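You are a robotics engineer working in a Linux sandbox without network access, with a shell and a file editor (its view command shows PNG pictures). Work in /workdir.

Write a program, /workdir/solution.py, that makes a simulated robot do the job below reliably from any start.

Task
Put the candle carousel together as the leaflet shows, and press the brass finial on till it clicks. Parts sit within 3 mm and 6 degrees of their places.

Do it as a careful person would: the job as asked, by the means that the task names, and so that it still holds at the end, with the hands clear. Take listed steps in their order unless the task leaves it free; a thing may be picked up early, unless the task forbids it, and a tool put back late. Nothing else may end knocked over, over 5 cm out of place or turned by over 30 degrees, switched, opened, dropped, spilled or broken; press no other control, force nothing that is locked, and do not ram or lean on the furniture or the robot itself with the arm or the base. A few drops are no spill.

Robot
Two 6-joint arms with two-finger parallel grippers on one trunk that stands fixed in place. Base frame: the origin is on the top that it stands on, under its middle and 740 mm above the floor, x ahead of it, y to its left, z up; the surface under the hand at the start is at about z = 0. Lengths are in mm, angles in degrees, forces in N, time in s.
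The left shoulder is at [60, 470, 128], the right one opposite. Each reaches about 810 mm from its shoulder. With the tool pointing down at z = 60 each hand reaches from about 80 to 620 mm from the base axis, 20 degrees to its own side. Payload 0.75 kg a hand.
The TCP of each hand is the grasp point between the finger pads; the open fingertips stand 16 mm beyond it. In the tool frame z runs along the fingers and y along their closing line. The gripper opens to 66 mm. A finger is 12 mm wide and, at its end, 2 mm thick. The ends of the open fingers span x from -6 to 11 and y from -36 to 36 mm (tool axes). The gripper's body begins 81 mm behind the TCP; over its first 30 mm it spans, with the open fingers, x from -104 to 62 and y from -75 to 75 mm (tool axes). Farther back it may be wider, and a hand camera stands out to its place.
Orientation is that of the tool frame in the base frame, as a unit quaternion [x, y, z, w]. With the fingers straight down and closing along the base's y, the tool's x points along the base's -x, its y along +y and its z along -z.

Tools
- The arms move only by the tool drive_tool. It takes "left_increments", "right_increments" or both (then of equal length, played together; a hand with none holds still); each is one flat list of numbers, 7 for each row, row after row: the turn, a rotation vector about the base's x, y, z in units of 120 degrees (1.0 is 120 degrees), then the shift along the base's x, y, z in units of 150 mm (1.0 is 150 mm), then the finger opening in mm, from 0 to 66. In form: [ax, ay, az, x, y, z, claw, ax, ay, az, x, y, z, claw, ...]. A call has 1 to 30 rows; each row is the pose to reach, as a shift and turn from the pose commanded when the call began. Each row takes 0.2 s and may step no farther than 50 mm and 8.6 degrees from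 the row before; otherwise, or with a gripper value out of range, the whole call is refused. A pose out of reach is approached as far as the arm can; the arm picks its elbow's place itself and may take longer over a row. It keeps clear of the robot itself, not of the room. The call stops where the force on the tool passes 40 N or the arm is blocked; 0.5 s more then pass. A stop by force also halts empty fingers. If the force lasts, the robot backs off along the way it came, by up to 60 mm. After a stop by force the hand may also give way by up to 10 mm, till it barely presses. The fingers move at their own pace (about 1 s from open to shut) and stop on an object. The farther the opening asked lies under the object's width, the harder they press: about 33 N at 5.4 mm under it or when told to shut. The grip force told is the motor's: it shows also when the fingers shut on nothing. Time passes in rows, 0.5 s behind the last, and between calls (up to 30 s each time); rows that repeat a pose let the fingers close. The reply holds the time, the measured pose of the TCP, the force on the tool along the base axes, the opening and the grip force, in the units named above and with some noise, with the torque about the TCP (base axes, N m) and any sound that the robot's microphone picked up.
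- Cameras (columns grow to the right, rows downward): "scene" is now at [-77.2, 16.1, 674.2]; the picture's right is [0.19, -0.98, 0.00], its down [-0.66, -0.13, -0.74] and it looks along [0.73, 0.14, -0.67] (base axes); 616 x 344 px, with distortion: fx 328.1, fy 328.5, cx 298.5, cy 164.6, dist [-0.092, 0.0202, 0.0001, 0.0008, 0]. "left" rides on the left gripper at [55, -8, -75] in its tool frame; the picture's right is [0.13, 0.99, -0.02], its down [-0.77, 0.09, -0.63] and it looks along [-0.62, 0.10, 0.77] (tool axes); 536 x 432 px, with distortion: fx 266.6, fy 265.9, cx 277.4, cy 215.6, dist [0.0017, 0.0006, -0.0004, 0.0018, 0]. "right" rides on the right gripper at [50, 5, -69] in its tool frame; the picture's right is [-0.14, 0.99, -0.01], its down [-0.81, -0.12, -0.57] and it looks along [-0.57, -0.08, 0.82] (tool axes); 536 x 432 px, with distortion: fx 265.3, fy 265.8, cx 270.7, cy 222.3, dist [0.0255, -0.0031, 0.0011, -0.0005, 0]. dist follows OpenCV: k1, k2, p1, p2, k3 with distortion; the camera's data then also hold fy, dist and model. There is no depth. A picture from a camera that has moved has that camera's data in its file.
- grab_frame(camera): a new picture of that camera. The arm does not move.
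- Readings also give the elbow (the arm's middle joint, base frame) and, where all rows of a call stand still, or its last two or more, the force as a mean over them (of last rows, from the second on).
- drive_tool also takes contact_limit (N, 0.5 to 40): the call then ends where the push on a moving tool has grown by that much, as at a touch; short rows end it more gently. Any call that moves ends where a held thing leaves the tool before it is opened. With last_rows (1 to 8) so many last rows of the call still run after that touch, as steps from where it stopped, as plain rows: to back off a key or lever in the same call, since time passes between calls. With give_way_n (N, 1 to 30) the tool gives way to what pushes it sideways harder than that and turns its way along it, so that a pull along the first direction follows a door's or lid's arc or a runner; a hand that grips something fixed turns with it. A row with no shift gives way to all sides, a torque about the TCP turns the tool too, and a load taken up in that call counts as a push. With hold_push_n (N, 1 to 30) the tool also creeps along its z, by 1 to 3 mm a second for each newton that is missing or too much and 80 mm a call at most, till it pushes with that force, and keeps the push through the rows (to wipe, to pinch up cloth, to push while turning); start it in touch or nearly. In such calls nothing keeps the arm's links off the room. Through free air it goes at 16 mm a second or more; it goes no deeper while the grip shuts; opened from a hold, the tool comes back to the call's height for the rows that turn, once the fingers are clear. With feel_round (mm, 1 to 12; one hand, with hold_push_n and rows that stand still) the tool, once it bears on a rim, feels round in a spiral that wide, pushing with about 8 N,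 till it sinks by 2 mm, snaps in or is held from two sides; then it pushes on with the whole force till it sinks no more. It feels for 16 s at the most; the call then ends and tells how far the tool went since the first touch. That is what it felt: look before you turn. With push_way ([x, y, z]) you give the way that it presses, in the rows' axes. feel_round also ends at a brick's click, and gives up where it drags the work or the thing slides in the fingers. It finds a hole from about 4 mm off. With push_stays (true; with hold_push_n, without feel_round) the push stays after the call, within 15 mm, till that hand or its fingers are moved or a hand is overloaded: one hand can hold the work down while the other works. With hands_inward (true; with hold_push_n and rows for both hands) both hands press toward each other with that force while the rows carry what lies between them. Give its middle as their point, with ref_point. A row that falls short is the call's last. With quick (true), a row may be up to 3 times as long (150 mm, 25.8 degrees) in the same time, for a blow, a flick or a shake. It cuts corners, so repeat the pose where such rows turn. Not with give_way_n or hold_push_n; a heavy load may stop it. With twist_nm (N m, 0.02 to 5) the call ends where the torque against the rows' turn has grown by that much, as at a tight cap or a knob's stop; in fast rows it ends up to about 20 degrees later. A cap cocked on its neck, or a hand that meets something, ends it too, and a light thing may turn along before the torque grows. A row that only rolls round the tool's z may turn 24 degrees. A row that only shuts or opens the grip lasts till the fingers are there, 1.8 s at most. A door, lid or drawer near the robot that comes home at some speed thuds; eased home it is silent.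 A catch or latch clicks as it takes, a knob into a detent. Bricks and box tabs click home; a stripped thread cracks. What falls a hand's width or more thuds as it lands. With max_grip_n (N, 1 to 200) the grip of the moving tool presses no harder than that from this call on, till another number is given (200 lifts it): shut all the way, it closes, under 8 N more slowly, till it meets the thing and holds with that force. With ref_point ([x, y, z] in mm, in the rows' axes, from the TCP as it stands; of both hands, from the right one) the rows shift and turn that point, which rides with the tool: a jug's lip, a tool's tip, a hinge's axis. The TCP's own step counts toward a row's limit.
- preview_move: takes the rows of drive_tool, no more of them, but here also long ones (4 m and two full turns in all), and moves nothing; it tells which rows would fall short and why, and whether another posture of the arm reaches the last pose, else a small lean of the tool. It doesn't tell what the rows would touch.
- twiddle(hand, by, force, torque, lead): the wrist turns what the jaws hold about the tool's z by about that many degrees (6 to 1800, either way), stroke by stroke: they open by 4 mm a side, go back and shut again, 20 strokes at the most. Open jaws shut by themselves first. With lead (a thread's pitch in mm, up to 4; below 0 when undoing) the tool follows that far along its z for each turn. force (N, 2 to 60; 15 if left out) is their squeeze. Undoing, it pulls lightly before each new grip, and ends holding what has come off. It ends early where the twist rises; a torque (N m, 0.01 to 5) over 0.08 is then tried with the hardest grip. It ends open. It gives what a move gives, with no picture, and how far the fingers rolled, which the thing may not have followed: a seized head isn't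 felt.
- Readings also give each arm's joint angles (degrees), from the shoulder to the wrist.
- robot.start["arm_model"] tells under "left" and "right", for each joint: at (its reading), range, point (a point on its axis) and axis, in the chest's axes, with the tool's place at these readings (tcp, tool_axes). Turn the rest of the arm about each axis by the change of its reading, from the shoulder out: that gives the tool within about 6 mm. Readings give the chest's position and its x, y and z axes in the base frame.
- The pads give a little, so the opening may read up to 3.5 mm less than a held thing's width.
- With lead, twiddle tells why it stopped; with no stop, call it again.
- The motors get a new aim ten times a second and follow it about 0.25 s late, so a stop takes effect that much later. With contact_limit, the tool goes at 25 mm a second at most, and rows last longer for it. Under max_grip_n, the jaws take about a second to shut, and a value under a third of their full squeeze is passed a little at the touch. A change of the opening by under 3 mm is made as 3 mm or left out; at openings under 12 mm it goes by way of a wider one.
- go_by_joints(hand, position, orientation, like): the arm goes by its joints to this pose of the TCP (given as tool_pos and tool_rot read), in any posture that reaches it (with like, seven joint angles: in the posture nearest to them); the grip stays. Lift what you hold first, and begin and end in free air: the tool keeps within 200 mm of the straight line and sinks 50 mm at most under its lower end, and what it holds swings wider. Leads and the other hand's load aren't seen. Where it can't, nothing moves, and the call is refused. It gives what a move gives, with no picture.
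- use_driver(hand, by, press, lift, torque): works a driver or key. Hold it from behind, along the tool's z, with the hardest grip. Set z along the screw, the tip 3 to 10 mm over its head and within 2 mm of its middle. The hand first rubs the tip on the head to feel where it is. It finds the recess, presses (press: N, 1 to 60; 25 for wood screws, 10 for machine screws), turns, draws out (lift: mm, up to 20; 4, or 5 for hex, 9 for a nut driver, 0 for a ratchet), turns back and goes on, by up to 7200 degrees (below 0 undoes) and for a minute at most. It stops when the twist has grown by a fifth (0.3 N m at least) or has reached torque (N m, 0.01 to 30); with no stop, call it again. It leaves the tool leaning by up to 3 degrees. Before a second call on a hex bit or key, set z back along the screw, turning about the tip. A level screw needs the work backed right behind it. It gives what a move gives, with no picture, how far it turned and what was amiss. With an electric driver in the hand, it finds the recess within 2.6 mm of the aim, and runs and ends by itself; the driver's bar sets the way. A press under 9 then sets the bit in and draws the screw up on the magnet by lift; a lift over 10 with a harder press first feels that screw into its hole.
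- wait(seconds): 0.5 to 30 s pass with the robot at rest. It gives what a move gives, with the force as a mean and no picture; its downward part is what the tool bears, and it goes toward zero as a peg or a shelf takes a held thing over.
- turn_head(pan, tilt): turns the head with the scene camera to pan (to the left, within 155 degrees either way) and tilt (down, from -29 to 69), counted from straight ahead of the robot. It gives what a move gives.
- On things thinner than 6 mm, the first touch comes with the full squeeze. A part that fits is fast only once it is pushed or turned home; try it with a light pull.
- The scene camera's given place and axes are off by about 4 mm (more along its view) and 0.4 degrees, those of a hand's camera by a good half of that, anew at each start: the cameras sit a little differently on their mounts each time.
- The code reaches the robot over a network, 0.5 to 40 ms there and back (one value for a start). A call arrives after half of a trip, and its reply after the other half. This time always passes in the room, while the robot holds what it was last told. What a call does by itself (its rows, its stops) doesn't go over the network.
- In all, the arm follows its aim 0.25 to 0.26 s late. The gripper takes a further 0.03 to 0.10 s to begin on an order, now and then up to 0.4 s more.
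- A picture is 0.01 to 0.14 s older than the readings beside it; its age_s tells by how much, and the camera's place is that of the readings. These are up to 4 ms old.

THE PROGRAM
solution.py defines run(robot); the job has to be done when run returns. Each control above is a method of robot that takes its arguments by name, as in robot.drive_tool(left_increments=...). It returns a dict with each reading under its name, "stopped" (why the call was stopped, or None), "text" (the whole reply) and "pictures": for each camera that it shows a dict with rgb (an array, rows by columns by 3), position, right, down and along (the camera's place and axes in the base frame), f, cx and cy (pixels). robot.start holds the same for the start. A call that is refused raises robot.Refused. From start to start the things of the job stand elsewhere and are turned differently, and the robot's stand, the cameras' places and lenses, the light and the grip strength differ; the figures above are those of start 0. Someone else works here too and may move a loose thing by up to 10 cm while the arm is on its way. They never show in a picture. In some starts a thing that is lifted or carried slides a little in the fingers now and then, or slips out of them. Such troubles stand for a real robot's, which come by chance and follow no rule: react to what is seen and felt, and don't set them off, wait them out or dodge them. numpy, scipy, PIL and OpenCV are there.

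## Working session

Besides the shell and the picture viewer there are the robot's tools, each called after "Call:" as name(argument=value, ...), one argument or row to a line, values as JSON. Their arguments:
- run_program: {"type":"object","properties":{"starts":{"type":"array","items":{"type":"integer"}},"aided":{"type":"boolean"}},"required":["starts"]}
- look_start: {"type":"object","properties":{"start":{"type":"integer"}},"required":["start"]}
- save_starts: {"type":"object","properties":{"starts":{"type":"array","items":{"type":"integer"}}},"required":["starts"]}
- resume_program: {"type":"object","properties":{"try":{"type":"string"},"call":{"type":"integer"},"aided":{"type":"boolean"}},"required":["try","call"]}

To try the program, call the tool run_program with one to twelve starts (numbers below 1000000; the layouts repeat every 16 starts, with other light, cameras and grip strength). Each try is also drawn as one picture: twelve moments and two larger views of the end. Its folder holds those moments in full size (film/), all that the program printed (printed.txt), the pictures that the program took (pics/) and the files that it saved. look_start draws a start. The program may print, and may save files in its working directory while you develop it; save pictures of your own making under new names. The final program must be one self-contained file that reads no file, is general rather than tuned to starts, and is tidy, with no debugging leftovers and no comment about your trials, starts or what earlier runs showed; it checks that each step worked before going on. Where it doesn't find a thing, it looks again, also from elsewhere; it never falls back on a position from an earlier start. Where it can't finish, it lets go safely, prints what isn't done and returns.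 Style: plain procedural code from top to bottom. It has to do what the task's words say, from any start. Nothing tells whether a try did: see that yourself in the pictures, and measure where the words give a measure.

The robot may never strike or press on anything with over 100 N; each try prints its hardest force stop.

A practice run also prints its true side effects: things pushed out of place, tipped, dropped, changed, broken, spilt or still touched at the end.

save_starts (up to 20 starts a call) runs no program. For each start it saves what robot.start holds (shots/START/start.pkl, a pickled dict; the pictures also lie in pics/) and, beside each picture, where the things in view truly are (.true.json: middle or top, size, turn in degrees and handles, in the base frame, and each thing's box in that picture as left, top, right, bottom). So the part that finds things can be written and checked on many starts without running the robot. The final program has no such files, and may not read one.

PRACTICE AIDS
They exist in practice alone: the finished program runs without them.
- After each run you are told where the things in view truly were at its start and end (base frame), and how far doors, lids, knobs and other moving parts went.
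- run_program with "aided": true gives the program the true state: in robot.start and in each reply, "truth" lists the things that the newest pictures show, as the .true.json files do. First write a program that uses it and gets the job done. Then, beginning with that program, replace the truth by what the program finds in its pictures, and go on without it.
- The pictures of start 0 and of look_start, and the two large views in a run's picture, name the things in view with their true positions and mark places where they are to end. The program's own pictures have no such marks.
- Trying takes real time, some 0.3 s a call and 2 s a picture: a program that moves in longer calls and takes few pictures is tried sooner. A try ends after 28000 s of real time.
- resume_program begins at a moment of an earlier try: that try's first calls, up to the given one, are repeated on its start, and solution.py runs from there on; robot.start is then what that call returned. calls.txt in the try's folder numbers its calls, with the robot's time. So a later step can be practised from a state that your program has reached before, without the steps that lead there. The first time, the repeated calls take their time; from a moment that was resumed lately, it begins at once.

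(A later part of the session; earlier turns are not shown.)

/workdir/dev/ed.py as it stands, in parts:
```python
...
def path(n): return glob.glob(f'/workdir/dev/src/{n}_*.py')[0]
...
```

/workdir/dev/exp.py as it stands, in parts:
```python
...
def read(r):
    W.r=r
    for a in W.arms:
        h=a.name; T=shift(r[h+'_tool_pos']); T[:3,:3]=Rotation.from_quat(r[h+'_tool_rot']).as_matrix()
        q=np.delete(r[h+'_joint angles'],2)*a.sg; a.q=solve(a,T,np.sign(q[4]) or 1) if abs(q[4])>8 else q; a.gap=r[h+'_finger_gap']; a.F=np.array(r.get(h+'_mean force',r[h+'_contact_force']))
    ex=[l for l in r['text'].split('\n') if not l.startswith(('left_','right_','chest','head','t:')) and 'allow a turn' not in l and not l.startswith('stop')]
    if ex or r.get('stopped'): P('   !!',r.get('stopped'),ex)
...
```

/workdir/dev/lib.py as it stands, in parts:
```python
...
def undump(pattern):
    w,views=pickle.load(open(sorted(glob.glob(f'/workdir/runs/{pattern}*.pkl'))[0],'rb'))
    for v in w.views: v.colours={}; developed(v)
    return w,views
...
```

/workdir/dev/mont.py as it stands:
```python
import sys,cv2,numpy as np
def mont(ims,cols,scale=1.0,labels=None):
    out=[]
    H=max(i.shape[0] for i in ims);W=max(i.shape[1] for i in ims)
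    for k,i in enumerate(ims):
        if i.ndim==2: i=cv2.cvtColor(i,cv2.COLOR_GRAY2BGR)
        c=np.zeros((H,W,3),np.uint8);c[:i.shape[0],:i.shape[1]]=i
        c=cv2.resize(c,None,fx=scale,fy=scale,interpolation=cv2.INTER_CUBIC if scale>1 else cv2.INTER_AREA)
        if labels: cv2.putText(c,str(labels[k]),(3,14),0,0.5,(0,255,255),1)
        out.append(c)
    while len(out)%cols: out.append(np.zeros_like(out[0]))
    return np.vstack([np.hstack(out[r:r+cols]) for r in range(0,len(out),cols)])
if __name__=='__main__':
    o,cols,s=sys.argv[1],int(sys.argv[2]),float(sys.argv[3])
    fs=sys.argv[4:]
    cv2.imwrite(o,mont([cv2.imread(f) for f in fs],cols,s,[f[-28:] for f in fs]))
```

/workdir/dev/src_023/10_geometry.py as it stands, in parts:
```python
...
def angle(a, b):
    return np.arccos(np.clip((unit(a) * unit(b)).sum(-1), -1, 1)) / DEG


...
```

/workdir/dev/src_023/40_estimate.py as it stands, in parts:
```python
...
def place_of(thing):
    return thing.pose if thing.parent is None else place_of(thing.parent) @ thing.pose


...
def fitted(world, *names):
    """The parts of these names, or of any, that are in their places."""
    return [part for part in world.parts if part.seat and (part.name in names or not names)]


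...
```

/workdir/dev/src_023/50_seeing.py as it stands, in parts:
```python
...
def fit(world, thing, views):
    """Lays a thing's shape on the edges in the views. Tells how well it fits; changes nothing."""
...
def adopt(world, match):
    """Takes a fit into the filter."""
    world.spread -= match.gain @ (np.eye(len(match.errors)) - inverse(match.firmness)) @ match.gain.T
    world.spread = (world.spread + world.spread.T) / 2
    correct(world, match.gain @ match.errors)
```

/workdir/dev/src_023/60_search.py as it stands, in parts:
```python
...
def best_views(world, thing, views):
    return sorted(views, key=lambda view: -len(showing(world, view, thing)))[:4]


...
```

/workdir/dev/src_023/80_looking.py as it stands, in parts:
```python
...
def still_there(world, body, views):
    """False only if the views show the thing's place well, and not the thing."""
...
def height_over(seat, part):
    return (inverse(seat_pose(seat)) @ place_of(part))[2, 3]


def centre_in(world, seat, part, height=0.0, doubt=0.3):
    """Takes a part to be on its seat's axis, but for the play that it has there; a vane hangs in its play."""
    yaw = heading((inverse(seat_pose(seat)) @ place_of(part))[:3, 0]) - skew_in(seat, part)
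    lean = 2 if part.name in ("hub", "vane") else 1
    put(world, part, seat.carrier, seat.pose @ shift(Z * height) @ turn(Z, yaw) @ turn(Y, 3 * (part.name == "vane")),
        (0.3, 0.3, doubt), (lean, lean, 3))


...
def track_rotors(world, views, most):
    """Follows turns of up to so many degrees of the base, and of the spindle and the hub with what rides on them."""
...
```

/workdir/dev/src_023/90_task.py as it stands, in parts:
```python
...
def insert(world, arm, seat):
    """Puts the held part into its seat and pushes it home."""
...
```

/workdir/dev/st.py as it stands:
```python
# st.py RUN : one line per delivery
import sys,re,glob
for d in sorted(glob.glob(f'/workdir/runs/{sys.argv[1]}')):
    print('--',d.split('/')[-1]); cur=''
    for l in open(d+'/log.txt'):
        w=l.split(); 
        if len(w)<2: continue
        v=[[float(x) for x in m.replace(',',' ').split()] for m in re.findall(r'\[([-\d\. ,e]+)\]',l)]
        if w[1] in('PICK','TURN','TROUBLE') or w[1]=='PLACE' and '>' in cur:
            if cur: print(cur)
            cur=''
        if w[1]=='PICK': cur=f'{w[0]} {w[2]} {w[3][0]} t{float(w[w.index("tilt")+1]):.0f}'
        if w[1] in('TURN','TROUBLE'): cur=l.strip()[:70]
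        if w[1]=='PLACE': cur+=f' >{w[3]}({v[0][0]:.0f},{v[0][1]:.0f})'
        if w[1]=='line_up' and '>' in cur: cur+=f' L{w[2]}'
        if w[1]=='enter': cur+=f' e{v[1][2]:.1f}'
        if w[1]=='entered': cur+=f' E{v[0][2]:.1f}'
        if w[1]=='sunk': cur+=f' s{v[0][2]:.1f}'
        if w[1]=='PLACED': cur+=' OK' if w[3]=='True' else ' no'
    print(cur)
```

```bash
cd /workdir && python3 dev/st.py '023_start*'
```

```text
-- 023_start120
#53 TURN base 0.00 [-55.  60.] 10.57 [('left', array([-42.,  50.,  52.
#76 spindle r t36 >base(413,-27) L10 e-3.4 E-3.5 s0.2 OK
#120 tree l t30 >spindle(435,-10) L10 e-3.3 E-3.5 s0.0 OK
#165 toadstool l t30 >spindle(390,-42) L13 e-3.9 E-4.0 s0.4 OK
#213 pillar r t42 >base(446,-79) L1 e-0.9 e-3.4 E-3.5 s0.0 OK
#252 pillar r t42 >base(380,26) L11 e-2.9 e-4.5 E-4.4 s0.3 OK
#297 pillar r t42 >base(361,-60) L13 e-1.5 e-5.6 E-5.8 s0.3 OK
#344 TROUBLE no grip reaches the pillar
#356 pillar r t42 >base(466,6) L3 e-6.2 E-5.9 s-0.0 OK
#393 candle r t18 >base(395,-105) L1 e-2.3 e-4.3 E-4.2 s0.8 OK
#431 candle r t12 >base(335,-8) L5 e-2.3 e-3.7 E-3.8 s2.0 s0.5 OK
#477 candle r t42 >base(491,-45) L7 e-2.3 e-3.4 E-3.5 s1.8 s0.9 OK
#520 TURN base 70.00 [0. 5.] 9.34 [('left', array([-41.,  42.,  65., -
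#540 candle r t30 >base(352,28) L13 e-2.0 e-3.2 E-3.1 s3.2 s3.1 s1.2 s0.6 OK
#599 cross r t12 >base(416,-22) L2 e-5.6 E-5.6 L2 e-5.9 E-6.0 s0.1 OK
#642 hub l t177 >table(305,384)
#659 TROUBLE the hub is not where it was put
#675 hub l t30 >spindle(416,-22) L13 e-5.4 E-5.3 s0.1 OK
#721 vane l t18 >hub(412,-5) L7 e-0.3 e-0.3 L13 e-2.5 e-4.2 E-4.6 s4.1 s0.1 OK
#785 TURN hub -44.04 [ 0. -0.] 4.86 [('right', array([ 47.,  38.,  51.
#801 vane l t12 >hub(407,-7) L13 e-1.0 e-1.0 L7 e-1.4 e-8.1 E-8.2 s4.8 s0.2 OK
#869 TURN hub -66.22 [ 0. -0.] 5.37 [('right', array([ 51.,  32.,  61.
#885 vane l t18 >hub(407,-7) L13 e-5.1 E-5.1 s2.2 s0.4 OK
#941 TURN hub -56.01 [0. 0.] 5.82 [('left', array([-51.,  17.,  88., -
#953 vane l t24 >hub(404,-11) L0 e-4.8 E-4.8 s1.1 s1.5 s1.0 OK
#993 TURN hub -73.28 [0. 0.] 5.73 [('left', array([-59.,  18.,  86.,  
#1005 vane l t33 >hub(403,-12) L5 e-4.2 E-4.2 s-0.1 OK
#1045 TURN hub -93.70 [0. 0.] 4.77 [('right', array([ 45.,  26.,  67.,
#1063 TROUBLE no grip reaches the vane
#1075 vane l t24 >table(250,399) no
#1096 vane l t45 >table(266,407) no
#1126 vane l t31
#1131 vane l t21 >table(279,378) no
#1148 vane l t26 >table(288,452) no
#1165 vane l t22 >table(327,389) no
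#1183 vane l t12 >hub(407,-8) L13 e-2.2 e-5.2 E-5.7 s-0.2
#1232 TROUBLE the vane is not where it was put
#1275 TROUBLE the vane was not found
#1304 vane l t38 >table(282,332)
#1325 TROUBLE the vane is not where it was put
#1337 vane l t15 >table(361,423) no
#1356 vane l t24 >hub(407,-9) L1 e-5.1 E-5.2 s0.1
#1391 TROUBLE the vane is not where it was put
#1405 vane l t84 >table(266,266) no
#1423 vane l t24 >hub(407,-8) L6 e-6.9 E-6.4 s-0.0 OK
#1466 finial l t105 >table(376,413) no
#1487 finial l t48 >spindle(416,-22) L10 e-4.8 E-4.9 s1.2 s1.0 s0.9 s0.7 s-0.2 OK
-- 023_start121
#53 spindle r t36 >base(391,95) L9 e-4.4 E-4.6 s0.3 OK
#94 tree l t24 >spindle(368,74)
#107 TROUBLE the other hand finds no place to watch from >spindle(414,114) L4 e-3.3 E-3.8 s-0.1 OK
#143 toadstool l t24 >spindle(368,76) L13 e-4.5 E-4.9 s0.5 OK
#192 pillar r t42 >base(342,138) L4 e-3.9 E-4.0 s0.2 OK
#232 pillar r t42 >base(440,51) L6 e-4.4 E-4.1 s0.2 OK
#272 pillar l t42 >base(434,144) L2 e-4.9 E-4.9 s0.1 OK
#311 pillar r t42 >base(347,46) L13 e-1.2 e-4.6 E-4.8 s0.3 OK
#361 candle r t18 >base(396,11) L2 e-2.1 e-3.5 E-3.5 s1.2 s0.4 OK
#403 candle r t30 >base(307,90) L5 e-1.9 e-3.3 E-3.4 s3.5 s1.9 s0.8 OK
#453 TURN base -70.00 [ -5. -50.] 9.40 [('left', array([-37.,  13., 11
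#473 candle r t18 >base(431,-30) L13 e-1.9 e-4.5 E-4.4 s1.4 s0.4 OK
#526 TURN base -70.00 [-5. -0.] 8.21 [('left', array([-50.,  14., 138.
#546 candle r t36 >base(458,-6) L1 e-1.3 e-2.4 e-5.5 E-5.4 s2.4 s0.4 OK
#587 cross r t24 >base(389,44) L1 e-2.1 e-4.6 E-4.8 L4 e-2.4 e-5.5 E-5.6 s0.4 OK
#633 hub l t12 >spindle(389,44) L1 e-5.0 E-4.5 s0.9 OK
#668 vane l t0 >hub(391,61) L1 e-5.9 E-5.9 s-0.1 OK
#705 vane l t6 >hub(375,55) L2 e-4.2 E-4.3 s0.1 OK
#740 TURN hub -88.59 [ 0. -0.] 4.96 [('left', array([-55.,  15.,  83.,
#752 vane l t6 >hub(381,59) L8 e-4.8 E-5.0 s-0.1 OK
#793 TURN hub -65.51 [ 0. -0.] 5.01 [('left', array([-49.,  13.,  87.,
#806 vane l t6 >hub(380,58) L1 e-4.6 E-4.3 s-0.0 OK
#840 TURN hub -72.60 [ 0. -0.] 5.02 [('left', array([-50.,  12.,  87.,
#854 vane l t6 >hub(381,59) L13 e-4.8 E-4.3 s-0.1 OK
#902 TURN hub -69.71 [ 0. -0.] 5.02 [('left', array([-50.,  13.,  85.,
#913 vane l t6 >hub(380,58) L3 e-6.3 E-5.9 s-0.0 OK
#950 finial l t48 >spindle(390,44) L13 e-0.4 e-0.4 L0 e-1.9 e-5.2 E-5.4 s1.4 s1.1 s0.1 OK
-- 023_start122
#55 TURN base 0.00 [-75.  40.] 10.84 [('left', array([-39.,  54.,  49.
#74 spindle r t36 >base(458,-64) L1 e-5.1 E-5.1 s0.6 OK
#109 tree l t42 >spindle(481,-47) L4 e-6.7 E-6.9 s0.1 OK
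#150 TURN base -29.90 [-2.  5.] 17.69 [('left', array([-40.,  37.,  84
#170 toadstool l t36 >spindle(428,-68) L2 e-3.4 E-3.3 s0.4 OK
#207 pillar r t42 >base(468,-123) L2 e-4.0 E-3.9 s0.1 OK
#242 pillar r t42 >base(443,1) L4 e-1.9 e-3.4 E-3.2 s0.2 OK
#285 pillar r t36 >base(394,-73) L6 e-0.9 e-4.3 E-4.5 s0.2 OK
#327 pillar r t30 >base(518,-49) L2 e-4.9 E-4.9 s0.2 OK
#363 candle r t18 >base(411,-129) L7 e-2.1 e-4.2 E-4.2 s1.6 s1.2 s0.1 OK
#411 candle r t30 >base(524,-106) L13 e0.5 e0.5 e-0.0 L1 e-3.2 E-3.1 s2.3 s1.9 s0.2 OK
#473 candle r t18 >base(388,-16) L13 e-0.3 e-2.6 e-7.4 E-7.4 s2.1 s0.3 no
#525 candle l t30 >base(388,-16) L13 e-1.1 e-1.1 e-7.5 E-7.5 s0.5 OK
#575 TURN base 70.00 [-5.  5.] 9.83 [('left', array([-36.,  57.,  42.,
#598 candle r t18 >base(410,14)
#618 TROUBLE a pose is out of the right arm's reach >base(409,14) L8 e-2.9 e-3.8 E-3.6 s0.6 OK
#663 cross r t12 >base(453,-55) L3 e-1.9 e-3.9 E-4.0 L13 e-1.0 e-4.9 E-4.9 s1.2 s-0.0 OK
#725 hub l t168 >table(306,376)
#740 TROUBLE the hub is not where it was put
#753 hub l t36 >spindle(453,-55) L13 e-2.2 e-6.1 E-6.3 s0.2 OK
#800 vane l t85 >table(327,417)
#820 TROUBLE the vane is not where it was put
#848 vane l t30 >hub(450,-38) L13 e-4.4 E-3.9 s0.4 OK
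#893 TURN hub -48.99 [0. 0.] 5.04 [('right', array([ 40.,  37.,  52., 
#908 vane l t24 >hub(444,-40) L13 e-4.4 E-4.5 s-0.1 OK
#959 TURN hub -66.83 [0. 0.] 5.71 [('right', array([ 46.,  31.,  60., 
#974 vane l t24 >hub(445,-40) L1 e-6.4 E-6.4 s0.4 OK
#1008 TURN hub -71.66 [0. 0.] 5.94 [('right', array([ 45.,  32.,  58.,
#1024 vane l t30 >hub(444,-40) L13 e-1.5 e-6.1 E-6.0 s0.4 OK
#1072 TURN hub -72.56 [ 0. -0.] 5.66 [('right', array([ 44.,  33.,  57
#1087 vane l t9 >table(326,443) no
#1104 vane l t30 >hub(445,-40) L6 e-1.0 e-2.5 L1 e-7.1 E-6.9 s0.2 OK
#1154 TURN hub -69.36 [ 0. -0.] 4.78 [('right', array([ 44.,  25.,  65
#1170 vane l t26 >hub(445,-41) L1 e0.1 e-6.9 E-6.6 s0.2 OK
#1211 finial l t60 >table(364,408) no
#1231 finial l t48 >spindle(453,-55) L11 e-4.2 E-4.6 s1.1 s0.8 s-0.2 OK
-- 023_start123
#55 spindle r t36 >base(449,32) L2 e-0.5 e-0.7 L10 e-4.2 E-4.1 s0.5 OK
#109 tree l t30 >spindle(472,52) L8 e-1.8 e-4.0 E-4.2 s0.5 OK
#158 toadstool l t36 >spindle(426,13) L8 e-4.0 E-3.7 s0.4 OK
#199 pillar r t42 >base(408,82) L13 e-4.3 E-4.4 s0.3 OK
#250 pillar r t42 >base(491,-18) L5 e-1.3 e-5.6 E-5.6 s0.2 OK
#290 pillar r t42 >base(400,-10) L13 e-3.4 E-3.4 s0.1 OK
#341 TURN base -45.50 [-23. -13.] 13.69 [('left', array([-36.,  30.,  
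#364 pillar r t30 >base(498,18) L13 e-1.3 e-4.1 E-4.0 s0.2 OK
#414 candle r t18 >base(371,-40) L11 e-2.8 e-3.6 E-3.5 s3.7 s3.3 s1.8 s0.3 OK
#469 candle r t30 >base(491,-42) L13 e-1.5 e-1.6 e-3.8 E-4.2 s3.2 s1.9 s1.6 s0.5 OK
#528 candle r t36 >base(373,80) L5 e-1.5 e-3.5 E-3.9 s3.3 s1.7 s0.2 OK
#575 TURN base -70.00 [-15.  -5.] 8.32 [('left', array([-48.,  20., 12
#597 candle r t42 >base(498,-15) L12 e-1.4 e-1.8 e-4.0 E-4.0 s3.1 s0.9 OK
#650 cross r t18 >base(419,14) L4 e-2.4 e-6.7 E-6.8 L1 e-6.6 E-6.7 s0.5 OK
#693 hub l t18 >spindle(418,15) L4 e-6.8 E-6.7 s0.8 OK
#730 vane l t12 >hub(404,25) L5 e-5.2 E-5.1 s0.2 OK
#769 TURN hub 46.31 [ 0. -0.] 5.06 [('left', array([-57.,  18.,  81., 
#783 vane l t12 >hub(409,28) L13 e-2.5 e-3.0 L6 e-3.2 E-3.1 s1.0 OK
#842 TURN hub 68.09 [ 0. -0.] 5.03 [('left', array([-50.,  16.,  84., 
#856 vane l t18 >hub(410,29) L6 e-4.8 E-5.0 s0.2 OK
#893 TURN hub 72.29 [0. 0.] 4.99 [('right', array([ 67.,  38.,  48., -
#907 vane l t24 >hub(410,29) L5 e-3.8 E-3.7 s0.6 OK
#944 TURN hub 73.62 [0. 0.] 5.07 [('right', array([ 67.,  37.,  49., -
#959 vane l t12 >hub(410,28) L10 e-3.8 E-4.0 s0.1 OK
#1004 TURN hub 70.35 [0. 0.] 5.00 [('right', array([ 64.,  37.,  49., 
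#1017 vane l t179 >table(401,187) no
#1039 vane l t90
#1045 TROUBLE the vane is not where it was
#1059 vane l t67 >table(360,483) no
#1085 vane l t6 >hub(409,28) L8 e-3.6 E-3.7 s1.3 s-0.2 OK
#1130 finial l t60 >spindle(418,14) L13 e-7.2 E-7.3 s1.3 s1.0 s-0.1 OK
-- 023_start124
#56 spindle r t36 >base(439,18) L12 e-4.7 E-5.0 s0.4 OK
#101 tree l t24 >spindle(462,36) L1 e-0.6 e-2.4 L3 e-2.5 e-3.8 E-3.8 s0.6 OK
#147 toadstool l t18 >spindle(416,-1) L13 e-1.1 e-2.5 L12 e-1.6 e-5.1 E-4.9 s0.8 OK
#210 pillar r t42 >base(492,-21) L13 e-3.0 e-5.8 E-5.8 s0.2 OK
#262 pillar r t42 >base(387,56) L13 e-4.8 E-4.9 s0.2 OK
#310 pillar r t42 >base(401,-35) L1 e-4.0 E-4.2 s0.0 OK
#346 TURN base -56.00 [ -8. -12.] 12.01 [('left', array([-42.,  24.,  
#366 pillar r t36 >base(501,7) L4 e-4.1 E-4.2 s0.1 OK
#402 candle r t12 >base(380,-57) L3 e-2.2 e-2.8 e-6.5 E-6.7 s1.8 s1.1 s0.4 OK
#451 candle r t30 >base(499,-52) L13 e-1.0 e-1.9 e-6.3 E-6.3 s2.7 s2.2 s0.4 OK
#509 candle r t18 >base(375,61) L1 e-2.0 e-4.6 E-4.6 s2.2 s-0.1 OK
#549 TURN base -70.00 [-10.  -5.] 8.51 [('left', array([-52.,  20., 12
#572 candle r t42 >base(507,-29) L13 e-3.1 E-2.8 s0.8 OK
#618 cross r t18 >base(428,-2) L1 e-4.9 E-4.8 L1 e-4.2 E-4.2 s-0.0 OK
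#659 hub l t24 >spindle(428,-2) L5 e-6.1 E-6.0 s0.3 OK
#698 vane l t12 >hub(423,14) L3 e-4.2 E-3.5 s0.5 OK
#732 TURN hub -49.46 [0. 0.] 5.21 [('right', array([ 44.,  40.,  50., 
#746 vane l t12 >hub(418,13) L13 e-3.3 E-3.2 s0.3 OK
#796 TURN hub -66.53 [0. 0.] 5.77 [('left', array([-53.,  13.,  92.,  
#809 vane l t30
#819 TROUBLE the fingers missed the vane
#832 vane l t12 >hub(419,13) L1 e-4.8 E-4.6 s0.2 OK
#865 TURN hub -53.22 [0. 0.] 5.87 [('left', array([-48.,  14.,  91., -
#876 vane l t12 >hub(415,10) L9 e-6.6 E-6.3 s0.3 OK
#917 TURN hub -67.22 [0. 0.] 5.77 [('left', array([-55.,  17.,  84.,  
#930 vane l t18 >hub(415,8) L13 e-4.0 E-3.6 s0.1 OK
#974 TURN hub -88.15 [0. 0.] 5.01 [('right', array([ 43.,  26.,  67., 
#989 vane l t68 >table(308,319) no
#1008 vane l t12
#1015 vane l t18 >hub(418,12) L3 e-5.0 E-5.6 s0.1 OK
#1050 finial l t66 >spindle(427,-2) L2 e-3.3 E-3.5 s1.4 s1.0 s0.8 s-0.1 OK
-- 023_start125
#91 spindle r t36 >base(471,-41) L6 e-5.0 E-5.1 s0.5 OK
#133 tree l t42 >spindle(494,-24) L6 e-1.0 e-7.0 E-7.1 s0.3 OK
#176 TURN base -48.73 [-20.  32.] 12.02 [('left', array([-45.,  35.,  
#194 toadstool l t24 >spindle(424,-11) L13 e0.2 e0.2 L12 e-3.5 E-3.3 s0.7 OK
#264 pillar r t42 >base(463,-75) L6 e-3.4 E-3.3 s0.1 OK
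#306 pillar r t36 >base(391,-22) L4 e-4.1 E-4.1 s-0.0 OK
#346 pillar r t36
#351 TROUBLE the pillar is not where it was
#365 pillar r t36 >base(444,50) L7 e-5.2 E-5.4 s0.1 OK
#405 pillar r t48 >base(516,-3) L1 e-2.0 e-4.6 E-4.5 s0.1 OK
#446 candle r t12 >base(405,-78) L8 e-1.6 e-3.2 E-3.4 s2.7 s0.8 OK
#495 candle r t36 >base(519,-61) L8 e-1.1 e-2.6 e-6.8 E-6.8 s1.5 s0.3 OK
#543 candle r t18 >base(387,36) L13 e-1.2 e-3.7 E-3.5 s0.4 OK
#597 TURN base -56.00 [-8.  8.] 11.47 [('left', array([-42.,  26., 111
#623 TURN base -45.50 [0. 3.] 11.11 [('left', array([-43.,  26.,  92.,
#647 candle r t42 >base(517,-51) L6 e-3.4 E-3.6 s2.8 s0.1 OK
#688 cross r t18 >base(449,-7) L13 e-3.4 E-3.5 L4 e-3.2 E-3.0 s0.0 OK
#747 hub l t179 >table(280,388)
#767 TROUBLE the hub is not where it was put
#781 hub l t24 >spindle(449,-7) L13 e-0.6 e-0.2 L13 e-2.5 e-4.7 E-4.7 s0.7 OK
#848 vane l t53 >hub(454,8) L8 e-3.1 E-3.0 s0.5 OK
#892 vane l t18 >hub(439,7) L9 e-0.3 e-0.0 L9 e-3.3 E-3.8 s0.3 OK
#953 TURN hub -55.53 [ 0. -0.] 5.80 [('left', array([-49.,  17.,  88.,
#965 vane l t18 >hub(436,3) L1 e-6.9 E-6.7 s0.1 OK
#1000 TURN hub -67.29 [ 0. -0.] 5.77 [('left', array([-55.,  18.,  85.
#1014 vane l t18 >hub(436,3) L6 e-2.0 e-5.9 E-5.2 s0.0 OK
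#1059 TURN hub -70.55 [ 0. -0.] 5.80 [('left', array([-56.,  19.,  84.
#1070 vane l t24 >hub(435,2) L3 e-3.3 E-3.5 s-0.1 OK
#1108 TURN hub -91.29 [ 0. -0.] 4.95 [('right', array([ 40.,  28.,  68
#1123 vane l t18 >hub(438,5)
#1144 TROUBLE a pose is out of the left arm's reach >table(253,450) no
#1164 vane l t24 >hub(438,5)
#1180 TROUBLE a pose is out of the left arm's reach >table(320,388) no
#1199 vane l t30 >hub(439,5) L13 e-0.7 e-0.8 L5 e-5.5 E-6.0 s0.1 OK
#1259 finial l t30 >spindle(448,-7) L13 e-3.9 E-4.2 s1.6 s0.0 OK
-- 023_start126
#55 spindle r t36
#59 TROUBLE the spindle is not where it was
#88 spindle r t42 >base(430,13) L8 e-0.3 e-0.2 L3 e-2.1 e-5.3 E-9.6 s0.5 OK
#143 tree l t24 >spindle(407,-7) L13 e-4.8 E-5.2 s0.1 OK
#194 toadstool l t30 >spindle(452,32) L8 e-1.4 e-5.9 E-5.6 s0.7 OK
#236 pillar r t42 >base(379,54) L3 e-1.3 e-3.7 E-3.5 s0.6 OK
#277 pillar r t42 >base(480,-28) L13 e-3.4 E-3.5 s0.1 OK
#326 pillar r t42 >base(388,-37) L3 e-2.4 e-4.2 E-4.2 s0.1 OK
#365 TURN base -70.00 [-10. -10.] 12.08 [('left', array([-55.,  20., 1
#385 TROUBLE the base is not where it was
#402 pillar r t30 >base(486,-10) L8 e-5.0 E-4.8 s0.2 OK
#445 candle r t18 >base(356,-54) L1 e-1.1 e-2.5 e-5.0 E-5.0 s2.9 s2.2 s0.7 OK
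#491 candle r t18 >base(475,-66) L4 e-3.0 e-3.2 E-3.1 s2.1 s0.1 OK
#535 candle r t18 >base(369,65) L1 e-3.3 E-4.0 s2.8 s2.6 s-0.5 OK
#575 TURN base -70.00 [0. 0.] 8.42 [('left', array([-57.,  19., 124., 
#599 candle r t36 >base(497,-41) L13 e0.2 e0.1 e0.0
#638 TROUBLE a pose is out of the right arm's reach >base(497,-41) L8 e-4.3 E-4.3 s1.7 s0.2 OK
#686 cross r t18 >base(422,-3) L7 e-4.6 E-4.9 L5 e-4.8 E-4.8 s0.6 OK
#737 hub l t177
#747 TROUBLE there is no place for the hub
#764 TROUBLE there is no place for the hub >table(388,482)
#785 TROUBLE the hub is not where it was put
#801 hub l t36 >spindle(422,-3) L13 e-0.4 e-0.5 L1 e-6.6 E-6.4 s1.5 s1.4 s1.2 s1.4 s0.9 OK
#866 vane l t60 >table(453,501) no
#887 vane l t18 >hub(419,13) L8 e-6.1 E-6.1 s0.1 OK
#926 TURN hub -46.36 [0. 0.] 5.14 [('right', array([ 46.,  41.,  47., 
#939 vane l t12 >hub(412,12) L2 e-5.5 E-5.4 s0.1 OK
#979 TURN hub -54.42 [ 0. -0.] 5.81 [('left', array([-51.,  16.,  86.,
#991 vane l t12 >hub(409,8) L0 e-5.3 E-5.1 s0.3 OK
#1024 TURN hub -66.88 [ 0. -0.] 5.80 [('left', array([-56.,  17.,  85.
#1035 vane l t18 >hub(409,7) L3 e-4.7 E-4.6 s0.7 OK
#1071 TURN hub -69.68 [0. 0.] 5.82 [('left', array([-56.,  17.,  83., 
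#1083 vane l t18 >hub(409,7) L7 e-5.6 E-5.5 s0.6 OK
#1127 TURN hub -92.54 [0. 0.] 5.04 [('right', array([ 44.,  26.,  67.,
#1143 vane l t18
#1146 vane l t30 >hub(412,12) L9 e-3.9 E-4.3 s-0.1 OK
#1191 finial l t48 >spindle(422,-3) L5 e-5.2 E-5.1 s1.3 s1.1 s0.9 s1.0 s-0.0 OK
-- 023_start127
#67 spindle r t36 >base(463,-1) L3 e-3.6 E-3.5 s0.2 OK
#101 tree l t36 >spindle(485,17) L8 e-1.9 e-3.4 E-3.4 s0.2 OK
#144 toadstool l t42 >spindle(441,-19) L7 e2.8 e2.8 L13 e1.4 e0.7 L1 e-0.3 e-0.6 L3 e-8.5 E-8.4 s0.6 OK
#223 pillar r t42 >base(517,-32) L5 e-2.3 e-4.0 E-3.7 s0.2 OK
#264 pillar r t42 >base(409,29) L9 e-4.2 E-4.2 s0.2 OK
#306 pillar r t42 >base(433,-55) L7 e-3.4 E-3.4 s0.0 OK
#346 TURN base 35.00 [-25.   0.] 19.35 [('left', array([-44.,  32.,  8
#369 pillar r t42 >base(441,63) L13 e-4.2 E-4.2 s0.0 OK
#419 candle r t18 >base(387,-56) L1 e-3.6 E-3.7 s1.2 s0.2 OK
#455 candle r t30 >base(500,-55) L4 e-2.4 e-4.0 E-4.1 s1.9 s0.4 no
#497 candle r t42 >base(386,57) L13 e-4.1 E-4.0 s1.6 s0.2 OK
#547 candle r t24 >base(500,-54) L13 e-1.2 e-1.1 e-4.6 E-4.5 s2.2 s0.9 OK
#598 TURN base -70.00 [-30.  -0.] 8.61 [('left', array([-52.,  23.,  9
#622 candle r t48 >base(490,-28) L13 e-0.7 e-0.8 e-4.8 E-4.9 s5.1 s3.1 s2.5 s0.2 no
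#680 candle r t42 >base(490,-29) L13 e-2.4 e-4.3 E-4.5 s0.6 OK
#729 cross r t12 >base(415,-3) L6 e-6.4 E-6.5 L13 e-5.3 E-5.5 s-0.1 OK
#787 hub l t24 >spindle(414,-2) L0 e-4.7 E-5.1 s0.3 OK
#821 vane l t12 >hub(400,5) L2 e-6.8 E-6.4 s0.4 OK
#861 TURN hub 36.73 [ 0. -0.] 4.89 [('left', array([-61.,  23.,  76., 
#874 vane l t12 >hub(405,11) L10 e-1.1 e-2.9 L7 e-3.7 E-3.8 s1.8 s-0.1 OK
#932 TURN hub 68.51 [ 0. -0.] 4.79 [('right', array([ 64.,  37.,  49.,
#946 vane l t12 >hub(406,12) L8 e-2.9 e-4.1 E-4.3 s-0.1 OK
#987 TURN hub 67.40 [0. 0.] 4.74 [('right', array([ 63.,  34.,  54., -
#1003 vane l t12 >hub(407,12) L4 e-7.3 E-7.0 s2.8 s-0.1 OK
#1043 TURN hub 72.27 [0. 0.] 4.77 [('right', array([ 64.,  37.,  50., 
#1057 vane l t12 >hub(407,12) L4 e-1.1 e-8.0 E-8.1 s-0.1 OK
#1095 TURN hub 69.86 [ 0. -0.] 4.77 [('right', array([ 63.,  34.,  54.
#1118 vane l t18 >hub(408,12) L13 e-3.3 E-3.5 s-0.1 OK
#1168 finial l t54 >spindle(413,-2) L6 e-3.7 E-3.8 s1.1 s1.0 s0.0 OK
```

View /workdir/runs/023_start122/film.png

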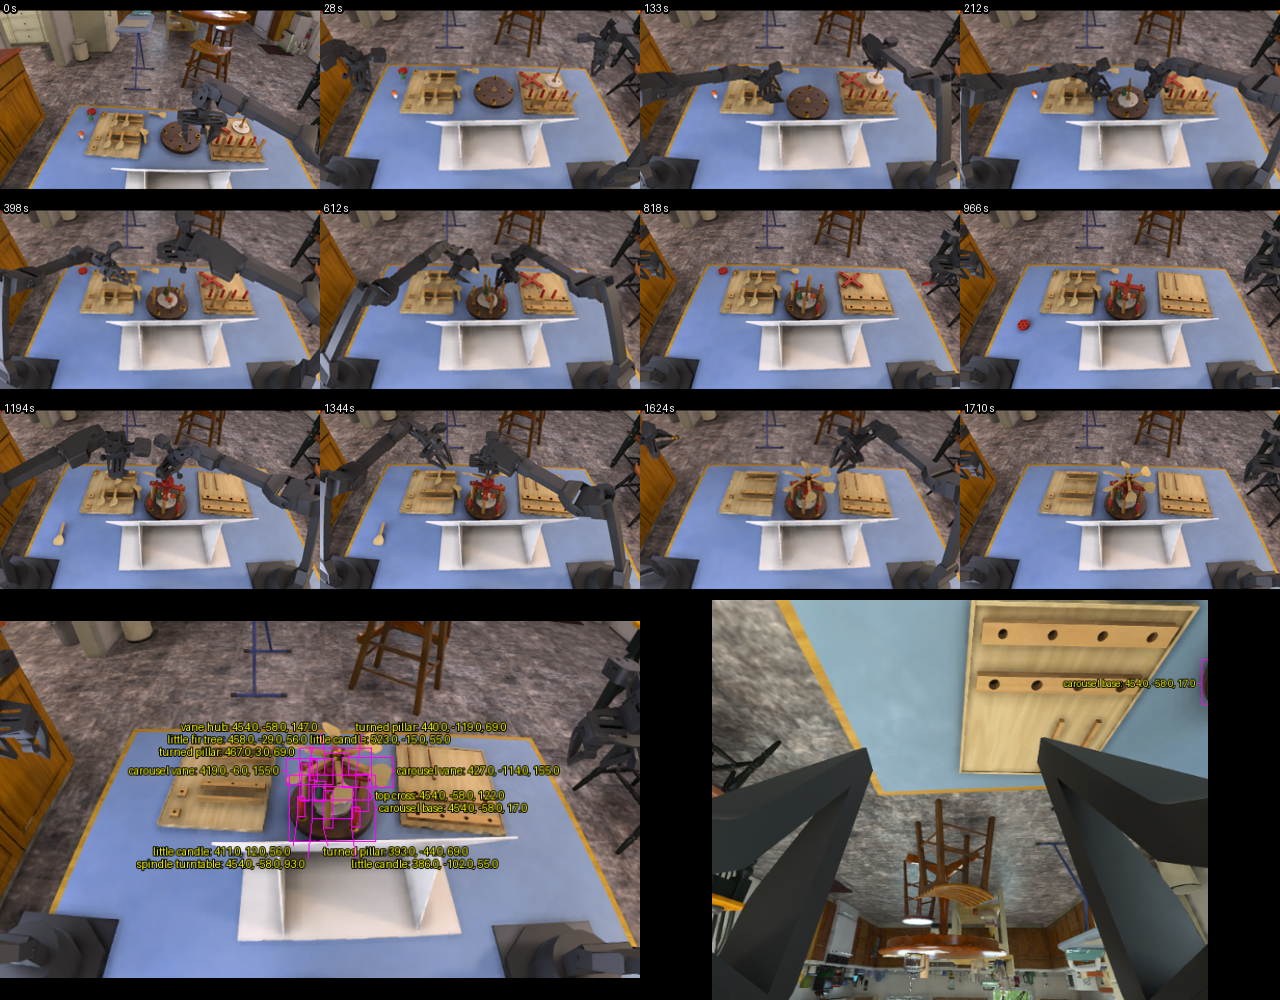

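```bash
cd /workdir && cat > tmp/t8.py <<'EOF'
import sys; sys.path.insert(0,'/workdir/dev')
from lib import *
import re
for d in sorted(glob.glob(f'/workdir/runs/{sys.argv[1]}')):
    f=sorted(glob.glob(d+'/world_*_survey.pkl'))[-1]
    w,views=undump(f[len('/workdir/runs/'):-4])
    log=open(d+'/log.txt').read()
    st=re.findall(r'settle candle.*\n.*\n#\d+ settled (\S+)',log)
    still_there(w,w.bodies[0],views); track_rotors(w,views,180)
    for p in fitted(w):
        if p.name!='candle': still_there(w,p,views)
    res=[]
    for p in fitted(w):
        centre_in(w,p.seat,p,0,2); m=fit(w,p,best_views(w,p,views))
        if m.count: adopt(w,m)
        sd=np.sqrt(w.spread[p.slot,p.slot][2,2])
        if p.name=='candle': res.append(f'{place_of(p)[:2,3].round()} {height_over(p.seat,p):.1f}±{sd:.1f} q{m.quality:.2f}/{m.count} tilt{angle(p.pose[:3,2],Z):.1f}')
        elif abs(height_over(p.seat,p))>0.9 or m.quality<.35: res.append(f'{p.name} {height_over(p.seat,p):.1f}±{sd:.1f} q{m.quality:.2f}/{m.count}')
    print(d[-3:],st,len(views)); print('   ',' | '.join(res))
EOF
python3 tmp/t8.py '023_start*'; ls runs/023_start122/pics | grep -c true
```

```text
120 ['0.15', '0.84', '0.35', '0.79'] 5
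    [479. -71.] 0.1±0.4 q0.87/116 tilt1.1 | [465.  41.] -0.0±0.4 q0.81/109 tilt0.4 | [353.  27.] 0.3±0.4 q0.75/94 tilt0.6 | [367. -85.] 0.8±0.5 q0.81/95 tilt0.4
121 ['0.25', '0.68', '0.27', '0.35'] 5
    [340. -24.] 2.5±0.4 q0.76/115 tilt3.5 | [321.  94.] 0.9±0.3 q0.81/129 tilt0.6 | [439. 113.] 1.5±0.4 q0.80/116 tilt3.0 | [458.  -5.] 0.5±0.4 q0.81/106 tilt0.7
122 ['0.72', '0.38', '2.13', '0.34', '1.72'] 5
    [522. -10.] 0.2±0.4 q0.82/94 tilt0.5 | [385. -99.] 0.3±0.4 q0.81/122 tilt0.8 | [409.  14.] 1.1±0.5 q0.78/92 tilt1.5 | [ 497. -123.] 2.3±0.5 q0.84/78 tilt1.2
123 ['0.50', '0.60', '0.41', '0.41'] 5
    [447.  93.] 1.3±0.8 q0.81/51 tilt1.3 | [339.  42.] 0.2±0.4 q0.86/127 tilt0.5 | [390. -66.] 1.2±0.3 q0.79/140 tilt1.7 | [498. -15.] 0.4±0.4 q0.82/76 tilt0.8
124 ['0.52', '1.65', '0.11', '0.74'] 5
    [507. -28.] 0.8±0.3 q0.72/127 tilt0.4 | [455.  77.] 1.5±0.5 q0.80/84 tilt2.5 | [402. -81.] 2.1±0.5 q0.78/131 tilt1.7 | [349.  24.] 0.0±0.7 q0.76/73 tilt0.4
125 ['0.92', '1.08', '0.38', '0.67'] 5
    [405. -76.] 3.1±0.4 q0.80/130 tilt5.9 | [380.  37.] 0.9±0.5 q0.69/95 tilt0.4 | [517. -52.] 0.5±0.4 q0.83/102 tilt0.4 | [493.  61.] 0.5±0.5 q0.81/75 tilt1.5
126 ['0.57', '0.20', '0.93', '0.06'] 5
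    [459.  72.] 0.8±0.5 q0.80/115 tilt2.8 | [347.  35.] 0.7±0.3 q0.84/125 tilt1.4 | [385. -78.] 2.2±0.3 q0.65/125 tilt1.8 | [497. -40.] 0.2±0.4 q0.85/93 tilt0.2
127 ['0.18', '2.31', '0.31', '1.06', '2.11', '0.74'] 5
    [388. -77.] 1.4±0.4 q0.73/109 tilt2.6 | [440.  73.] 0.3±0.4 q0.82/123 tilt0.9 | [489. -28.] 1.2±0.4 q0.81/121 tilt0.5 | [339.  24.] 0.1±0.4 q0.82/113 tilt0.6 | finial 0.9±0.2 q0.58/135
0
```

```bash
cd /workdir && awk -F'[# ]' '$2>=500 && $2<=525' runs/023_start122/log.txt | grep -v -E "spin|still|track (tree|toad|spindle)" | cut -c1-170; echo; awk -F'[# ]' '$2>=655 && $2<=680' runs/023_start127/log.txt | grep -v -E "spin|still|track (tree|toad|spindle)" | cut -c1-170
```

```text
#509 line_up 13 [0.4  1.6  2.41]
#510 enter [0. 0. 0.] [-0.47 -0.95 -0.35] F [0.2, 1.8, 2.9]
#511 enter [0. 0. 0.] [-0.11 -0.51 -2.64] F [-1.5, -1.2, 2.7]
#512 enter [0. 0. 0.] [-0.52 -0.14 -7.42] F [-2.0, -3.7, 1.3]
#514 track candle True 0.76 93 [ 0.23  0.   -0.   -0.11 -0.3  -0.63]
#514 entered [-0.21 -0.07 -7.42] 0.54
#515 glide right [ 0. -0. -6.] err [0.21 0.31 3.6 ] F [-1.9, 0.2, 5.0]
#517 track candle True 0.75 92 [ 0.07  0.17 -0.03  0.23 -0.06 -0.08]
#517 sunk [ 0.18 -0.23  2.08] F [-1.9, 0.2, 5.0]
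#520 track candle True 0.74 85 [ 0.06  0.04  0.02  0.01 -0.08 -0.3 ]
#520 sunk [-0.07  0.16  0.26] F [-2.9, -6.9, 1.6]
#523 glide right [-34.   3.  99.] err [-0.51  1.46  1.84] F [1.1, 1.1, -3.2]
#525 track candle True 0.79 90 [-0.16 -0.46 -0.11 -0.21  0.01  0.53]
#525 settle candle [ 0.2  -0.28  2.14] 0.78 0.00
#525 track candle True 0.79 94 [-0.13 -0.02 -0.01  0.35  0.36 -0.53]
#525 settled 2.13
#525 PLACED candle False
#525 === step 23 t 679.30 real 1272 cpu 198 size 94.74 seated 9 unknown []
#525 PICK candle left [388. -16.  24.] 1.42 [-56.  31.  81.   0.  38.  -1.] tilt 30.00 [-0.   -0.   39.79] 39.36 13.21 32.00

#658 line_up 13 [ 0.66 -0.34  0.87]
#659 enter [0. 0. 0.] [ 0.83 -0.64 -0.67] F [-4.6, -2.6, 1.5]
#660 enter [0. 0. 0.] [ 0.59 -0.83 -0.76] F [-5.9, -4.5, 2.2]
#661 enter [0. 0. 0.] [ 0.45 -0.48 -4.77] F [-1.4, -1.0, 3.0]
#663 track candle True 0.80 112 [-0.17  0.08  0.    0.17  0.14  0.62]
#663 entered [ 0.35 -0.6  -4.87] 0.59
#664 glide right [-0. -0. -9.] err [0.45 0.19 6.48] F [-0.1, -2.0, 5.2]
#666 track candle True 0.82 106 [ 0.03 -0.    0.12  0.12 -0.18 -2.83]
#666 sunk [-0.32 -0.6   5.09] F [-0.1, -2.0, 5.2]
#669 track candle True 0.80 98 [ 0.03  0.11  0.02 -0.1   0.01  0.24]
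#669 sunk [ 0.39 -0.38  3.06] F [3.9, 3.0, 3.7]
#672 track candle True 0.81 101 [-0.13 -0.01  0.01  0.03  0.13  0.27]
#672 sunk [ 0.34 -0.49  2.54] F [-0.2, 1.8, 3.1]
#675 track candle True 0.81 95 [-0.03 -0.07 -0.1   0.05  0.06 -7.71]
#675 sunk [ 0.31 -0.37  0.21] F [1.7, 3.6, 8.7]
#678 glide right [ 15. -45.  13.] err [-0.5   0.61 -0.28] F [9.6, 5.5, -1.7]
#680 track candle True 0.79 130 [0.02 0.47 0.14 0.25 0.07 1.93]
#680 settle candle [-0.36 -0.45  2.05] 0.72 -0.00
#680 track candle True 0.77 130 [ 0.38 -0.21  0.05 -0.18  0.75 -0.51]
#680 settled 2.11
#680 PLACED candle False
#680 === step 27 t 891.00 real 1607 cpu 253 size 92.58 seated 10 unknown []
#680 PICK candle right [490. -29.  22.] 5.31 [ 33.  54.  40.  42.  80. -87.] tilt 42.00 [-0.    0.   51.85] 39.05 7.55 32.00
```

```bash
cd /workdir; cat dev/snaps.py; awk -F'[# ]' '$2>=1060 && $2<=1425' runs/023_start120/log.txt | grep -E "PICK|PLACE|TROUBLE|gap|find|text|track vane False" | cut -c1-190; python3 dev/snaps.py 023_start120 1075 1235 pick,held,placed,lost
```

```text
# snaps.py RUN first last [tags] : montage of dev snapshots -> tmp/a.png
import sys,pickle,glob,cv2,numpy as np
d=glob.glob(f'/workdir/runs/{sys.argv[1]}')[0]; a,b=int(sys.argv[2]),int(sys.argv[3]); tags=sys.argv[4:]
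f=open(d+'/snaps.pkl','rb'); T=[]
while True:
    try: c,tag,name,j=pickle.load(f)
    except EOFError: break
    if a<=c<=b and (tag in tags or name in tags or not tags and tag!='survey'):
        im=cv2.imdecode(np.frombuffer(j,np.uint8),1)
        if tag=='survey': cv2.imwrite('/workdir/tmp/a.png',im); sys.exit()
        T+=np.split(im,im.shape[1]//320,1)
print(len(T)); T=T[:18]; n=min(6,len(T)); T+=[T[0]*0]*(-len(T)%n)
cv2.imwrite('/workdir/tmp/a.png',np.vstack([np.hstack(T[i:i+n]) for i in range(0,len(T),n)]))
#1063 TROUBLE no grip reaches the vane
#1075 find vane [650.  62.   0.] 0.25 0.67 407 0.93
#1075 PICK vane left [604.  48.  -5.] 19.55 [-39.  62.  34.   8.  54. -14.] tilt 23.71 [ 9.43 -0.74  8.89] 36.60 4.78 32.00
#1086 gap 10.10 10.60
#1089 PLACE vane table [250. 399.   6.] 7.53 [ -6.   8. 131. -18.  70.  91.] 19.22 32.00
#1096 PLACED vane False
#1096 PICK vane left [247. 399.  -1.] 4.45 [ 13.  -2. 150. -45.  55. 136.] tilt 45.40 [ 6.33 -0.94  8.33] 36.60 9.77 32.00
#1117 gap 10.10 10.60
#1120 PLACE vane table [266. 407.   6.] 7.79 [ -0.  10. 129. -22.  70.  98.] 19.23 32.00
#1126 PLACED vane False
#1126 PICK vane left [262. 405.  -0.] 5.46 [ -5.  -5. 144. -25.  49. 106.] tilt 30.58 [18.31 -1.13  8.38] 36.60 9.74 32.00
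#1131 PICK vane left [261. 407.  -4.] 6.95 [ -2.  -5. 145. -25.  49. 112.] tilt 21.24 [ 8.1  -0.74  8.89] 28.60 7.87 32.00
#1139 gap 10.10 10.60
#1142 PLACE vane table [279. 378.   6.] 7.98 [-16.  13. 122. -11.  72.  81.] 19.24 32.00
#1148 PLACED vane False
#1148 PICK vane left [276. 375.  -0.] 7.20 [-11.  -2. 140. -23.  49. 105.] tilt 26.27 [ 9.44 -0.61  7.58] 36.60 9.77 32.00
#1156 gap 10.10 10.60
#1159 PLACE vane table [288. 452.   6.] 8.56 [ -0.  12. 123.  -9.  72.  80.] 19.24 32.00
#1165 PLACED vane False
#1165 PICK vane left [286. 450.  -2.] 8.48 [  0.  -4. 142. -22.  44.  94.] tilt 21.65 [31.11 -0.75  8.5 ] 36.60 9.75 32.00
#1174 gap 10.10 10.60
#1177 PLACE vane table [327. 389.  14.] 5.60 [-18.  22. 108.  -7.  80.  69.] 19.24 32.00
#1183 PLACED vane False
#1183 PICK vane left [323. 389.  14.] 8.62 [ -28.   23.  106.    7.   82. -125.] tilt 12.00 [39.06 -0.    6.04] 36.60 9.53 32.00
#1190 gap 10.10 10.60
#1193 PLACE vane hub [407.  -8. 149.] 0.02 [-53.  22.  72.  -0.  62.   3.] 10.98 32.00
#1232 track vane False 0.18 199 [ 0.  0.  0.  0. -0.  0.]
#1232 TROUBLE the vane is not where it was put
#1275 TROUBLE the vane was not found
#1304 find vane [348.  56.   6.] 0.15 0.74 340 0.97
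#1304 PICK vane left [310.  24.  13.] 21.06 [-43.  27. 113. -90.  38.  23.] tilt 38.18 [24.43 -2.02  6.59] 28.60 5.29 32.00
#1315 gap 10.10 10.60
#1318 PLACE vane table [282. 332.   3.] 24.42 [-16.  33. 101. -16. 100.  35.] 21.44 32.00
#1325 track vane False 0.20 18 [ 0. -0.  0.  0.  0.  0.]
#1325 TROUBLE the vane is not where it was put
#1337 find vane [304. 311.  -6.] 0.19 0.70 176 0.92
#1337 PICK vane left [258. 330.  -8.] 16.45 [-33.   2. 134.   0.  43.  -2.] tilt 14.85 [35.51 -0.46  7.79] 36.60 7.26 32.00
#1345 gap 10.10 10.60
#1348 PLACE vane table [361. 423.  14.] 5.02 [-33.   2. 138.  38.  49. 106.] 19.16 32.00
#1356 PLACED vane False
#1356 PICK vane left [360. 427.  16.] 12.48 [ -41.    4.  145.   65.   50. -105.] tilt 24.00 [26.04 -0.    6.05] 36.60 10.39 32.00
#1362 track vane False 0.32 110 [-0. -0.  0. -0.  0. -0.]
#1364 gap 9.80 10.60
#1367 PLACE vane hub [407.  -9. 149.] 0.02 [-54.  17.  86.  -1.  39.   4.] 11.08 32.00
#1388   text ['heard: thud']
#1391 track vane False 0.21 229 [ 0.  0.  0. -0.  0. -0.]
#1391 TROUBLE the vane is not where it was put
#1405 find vane [369.  93.   9.] 0.24 0.80 342 1.11
#1405 PICK vane left [324. 105.  -1.] 15.42 [-58.  25.  99.  21.  47. -43.] tilt 83.53 [22.62 -2.57  6.6 ] 36.60 9.40 32.00
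#1412 gap 10.10 10.60
#1415 PLACE vane table [266. 266.  17.] 7.25 [-46.  39.  90.  10. 105. -65.] 19.17 32.00
#1423 PLACED vane False
#1423 PICK vane left [263. 269.   7.] 17.07 [-10.  12. 134. 127. -60.   5.] tilt 24.00 [26.04 -0.    6.04] 22.60 5.49 32.00
0Traceback (most recent call last):
  File "/workdir/dev/snaps.py", line 12, in <module>
    print(len(T)); T=T[:18]; n=min(6,len(T)); T+=[T[0]*0]*(-len(T)%n)
                                                  ~^^^
IndexError: list index out of range
```

```bash
cd /workdir && python3 dev/snaps.py 023_start120 1075 1180 held placed
```

```text
9
```

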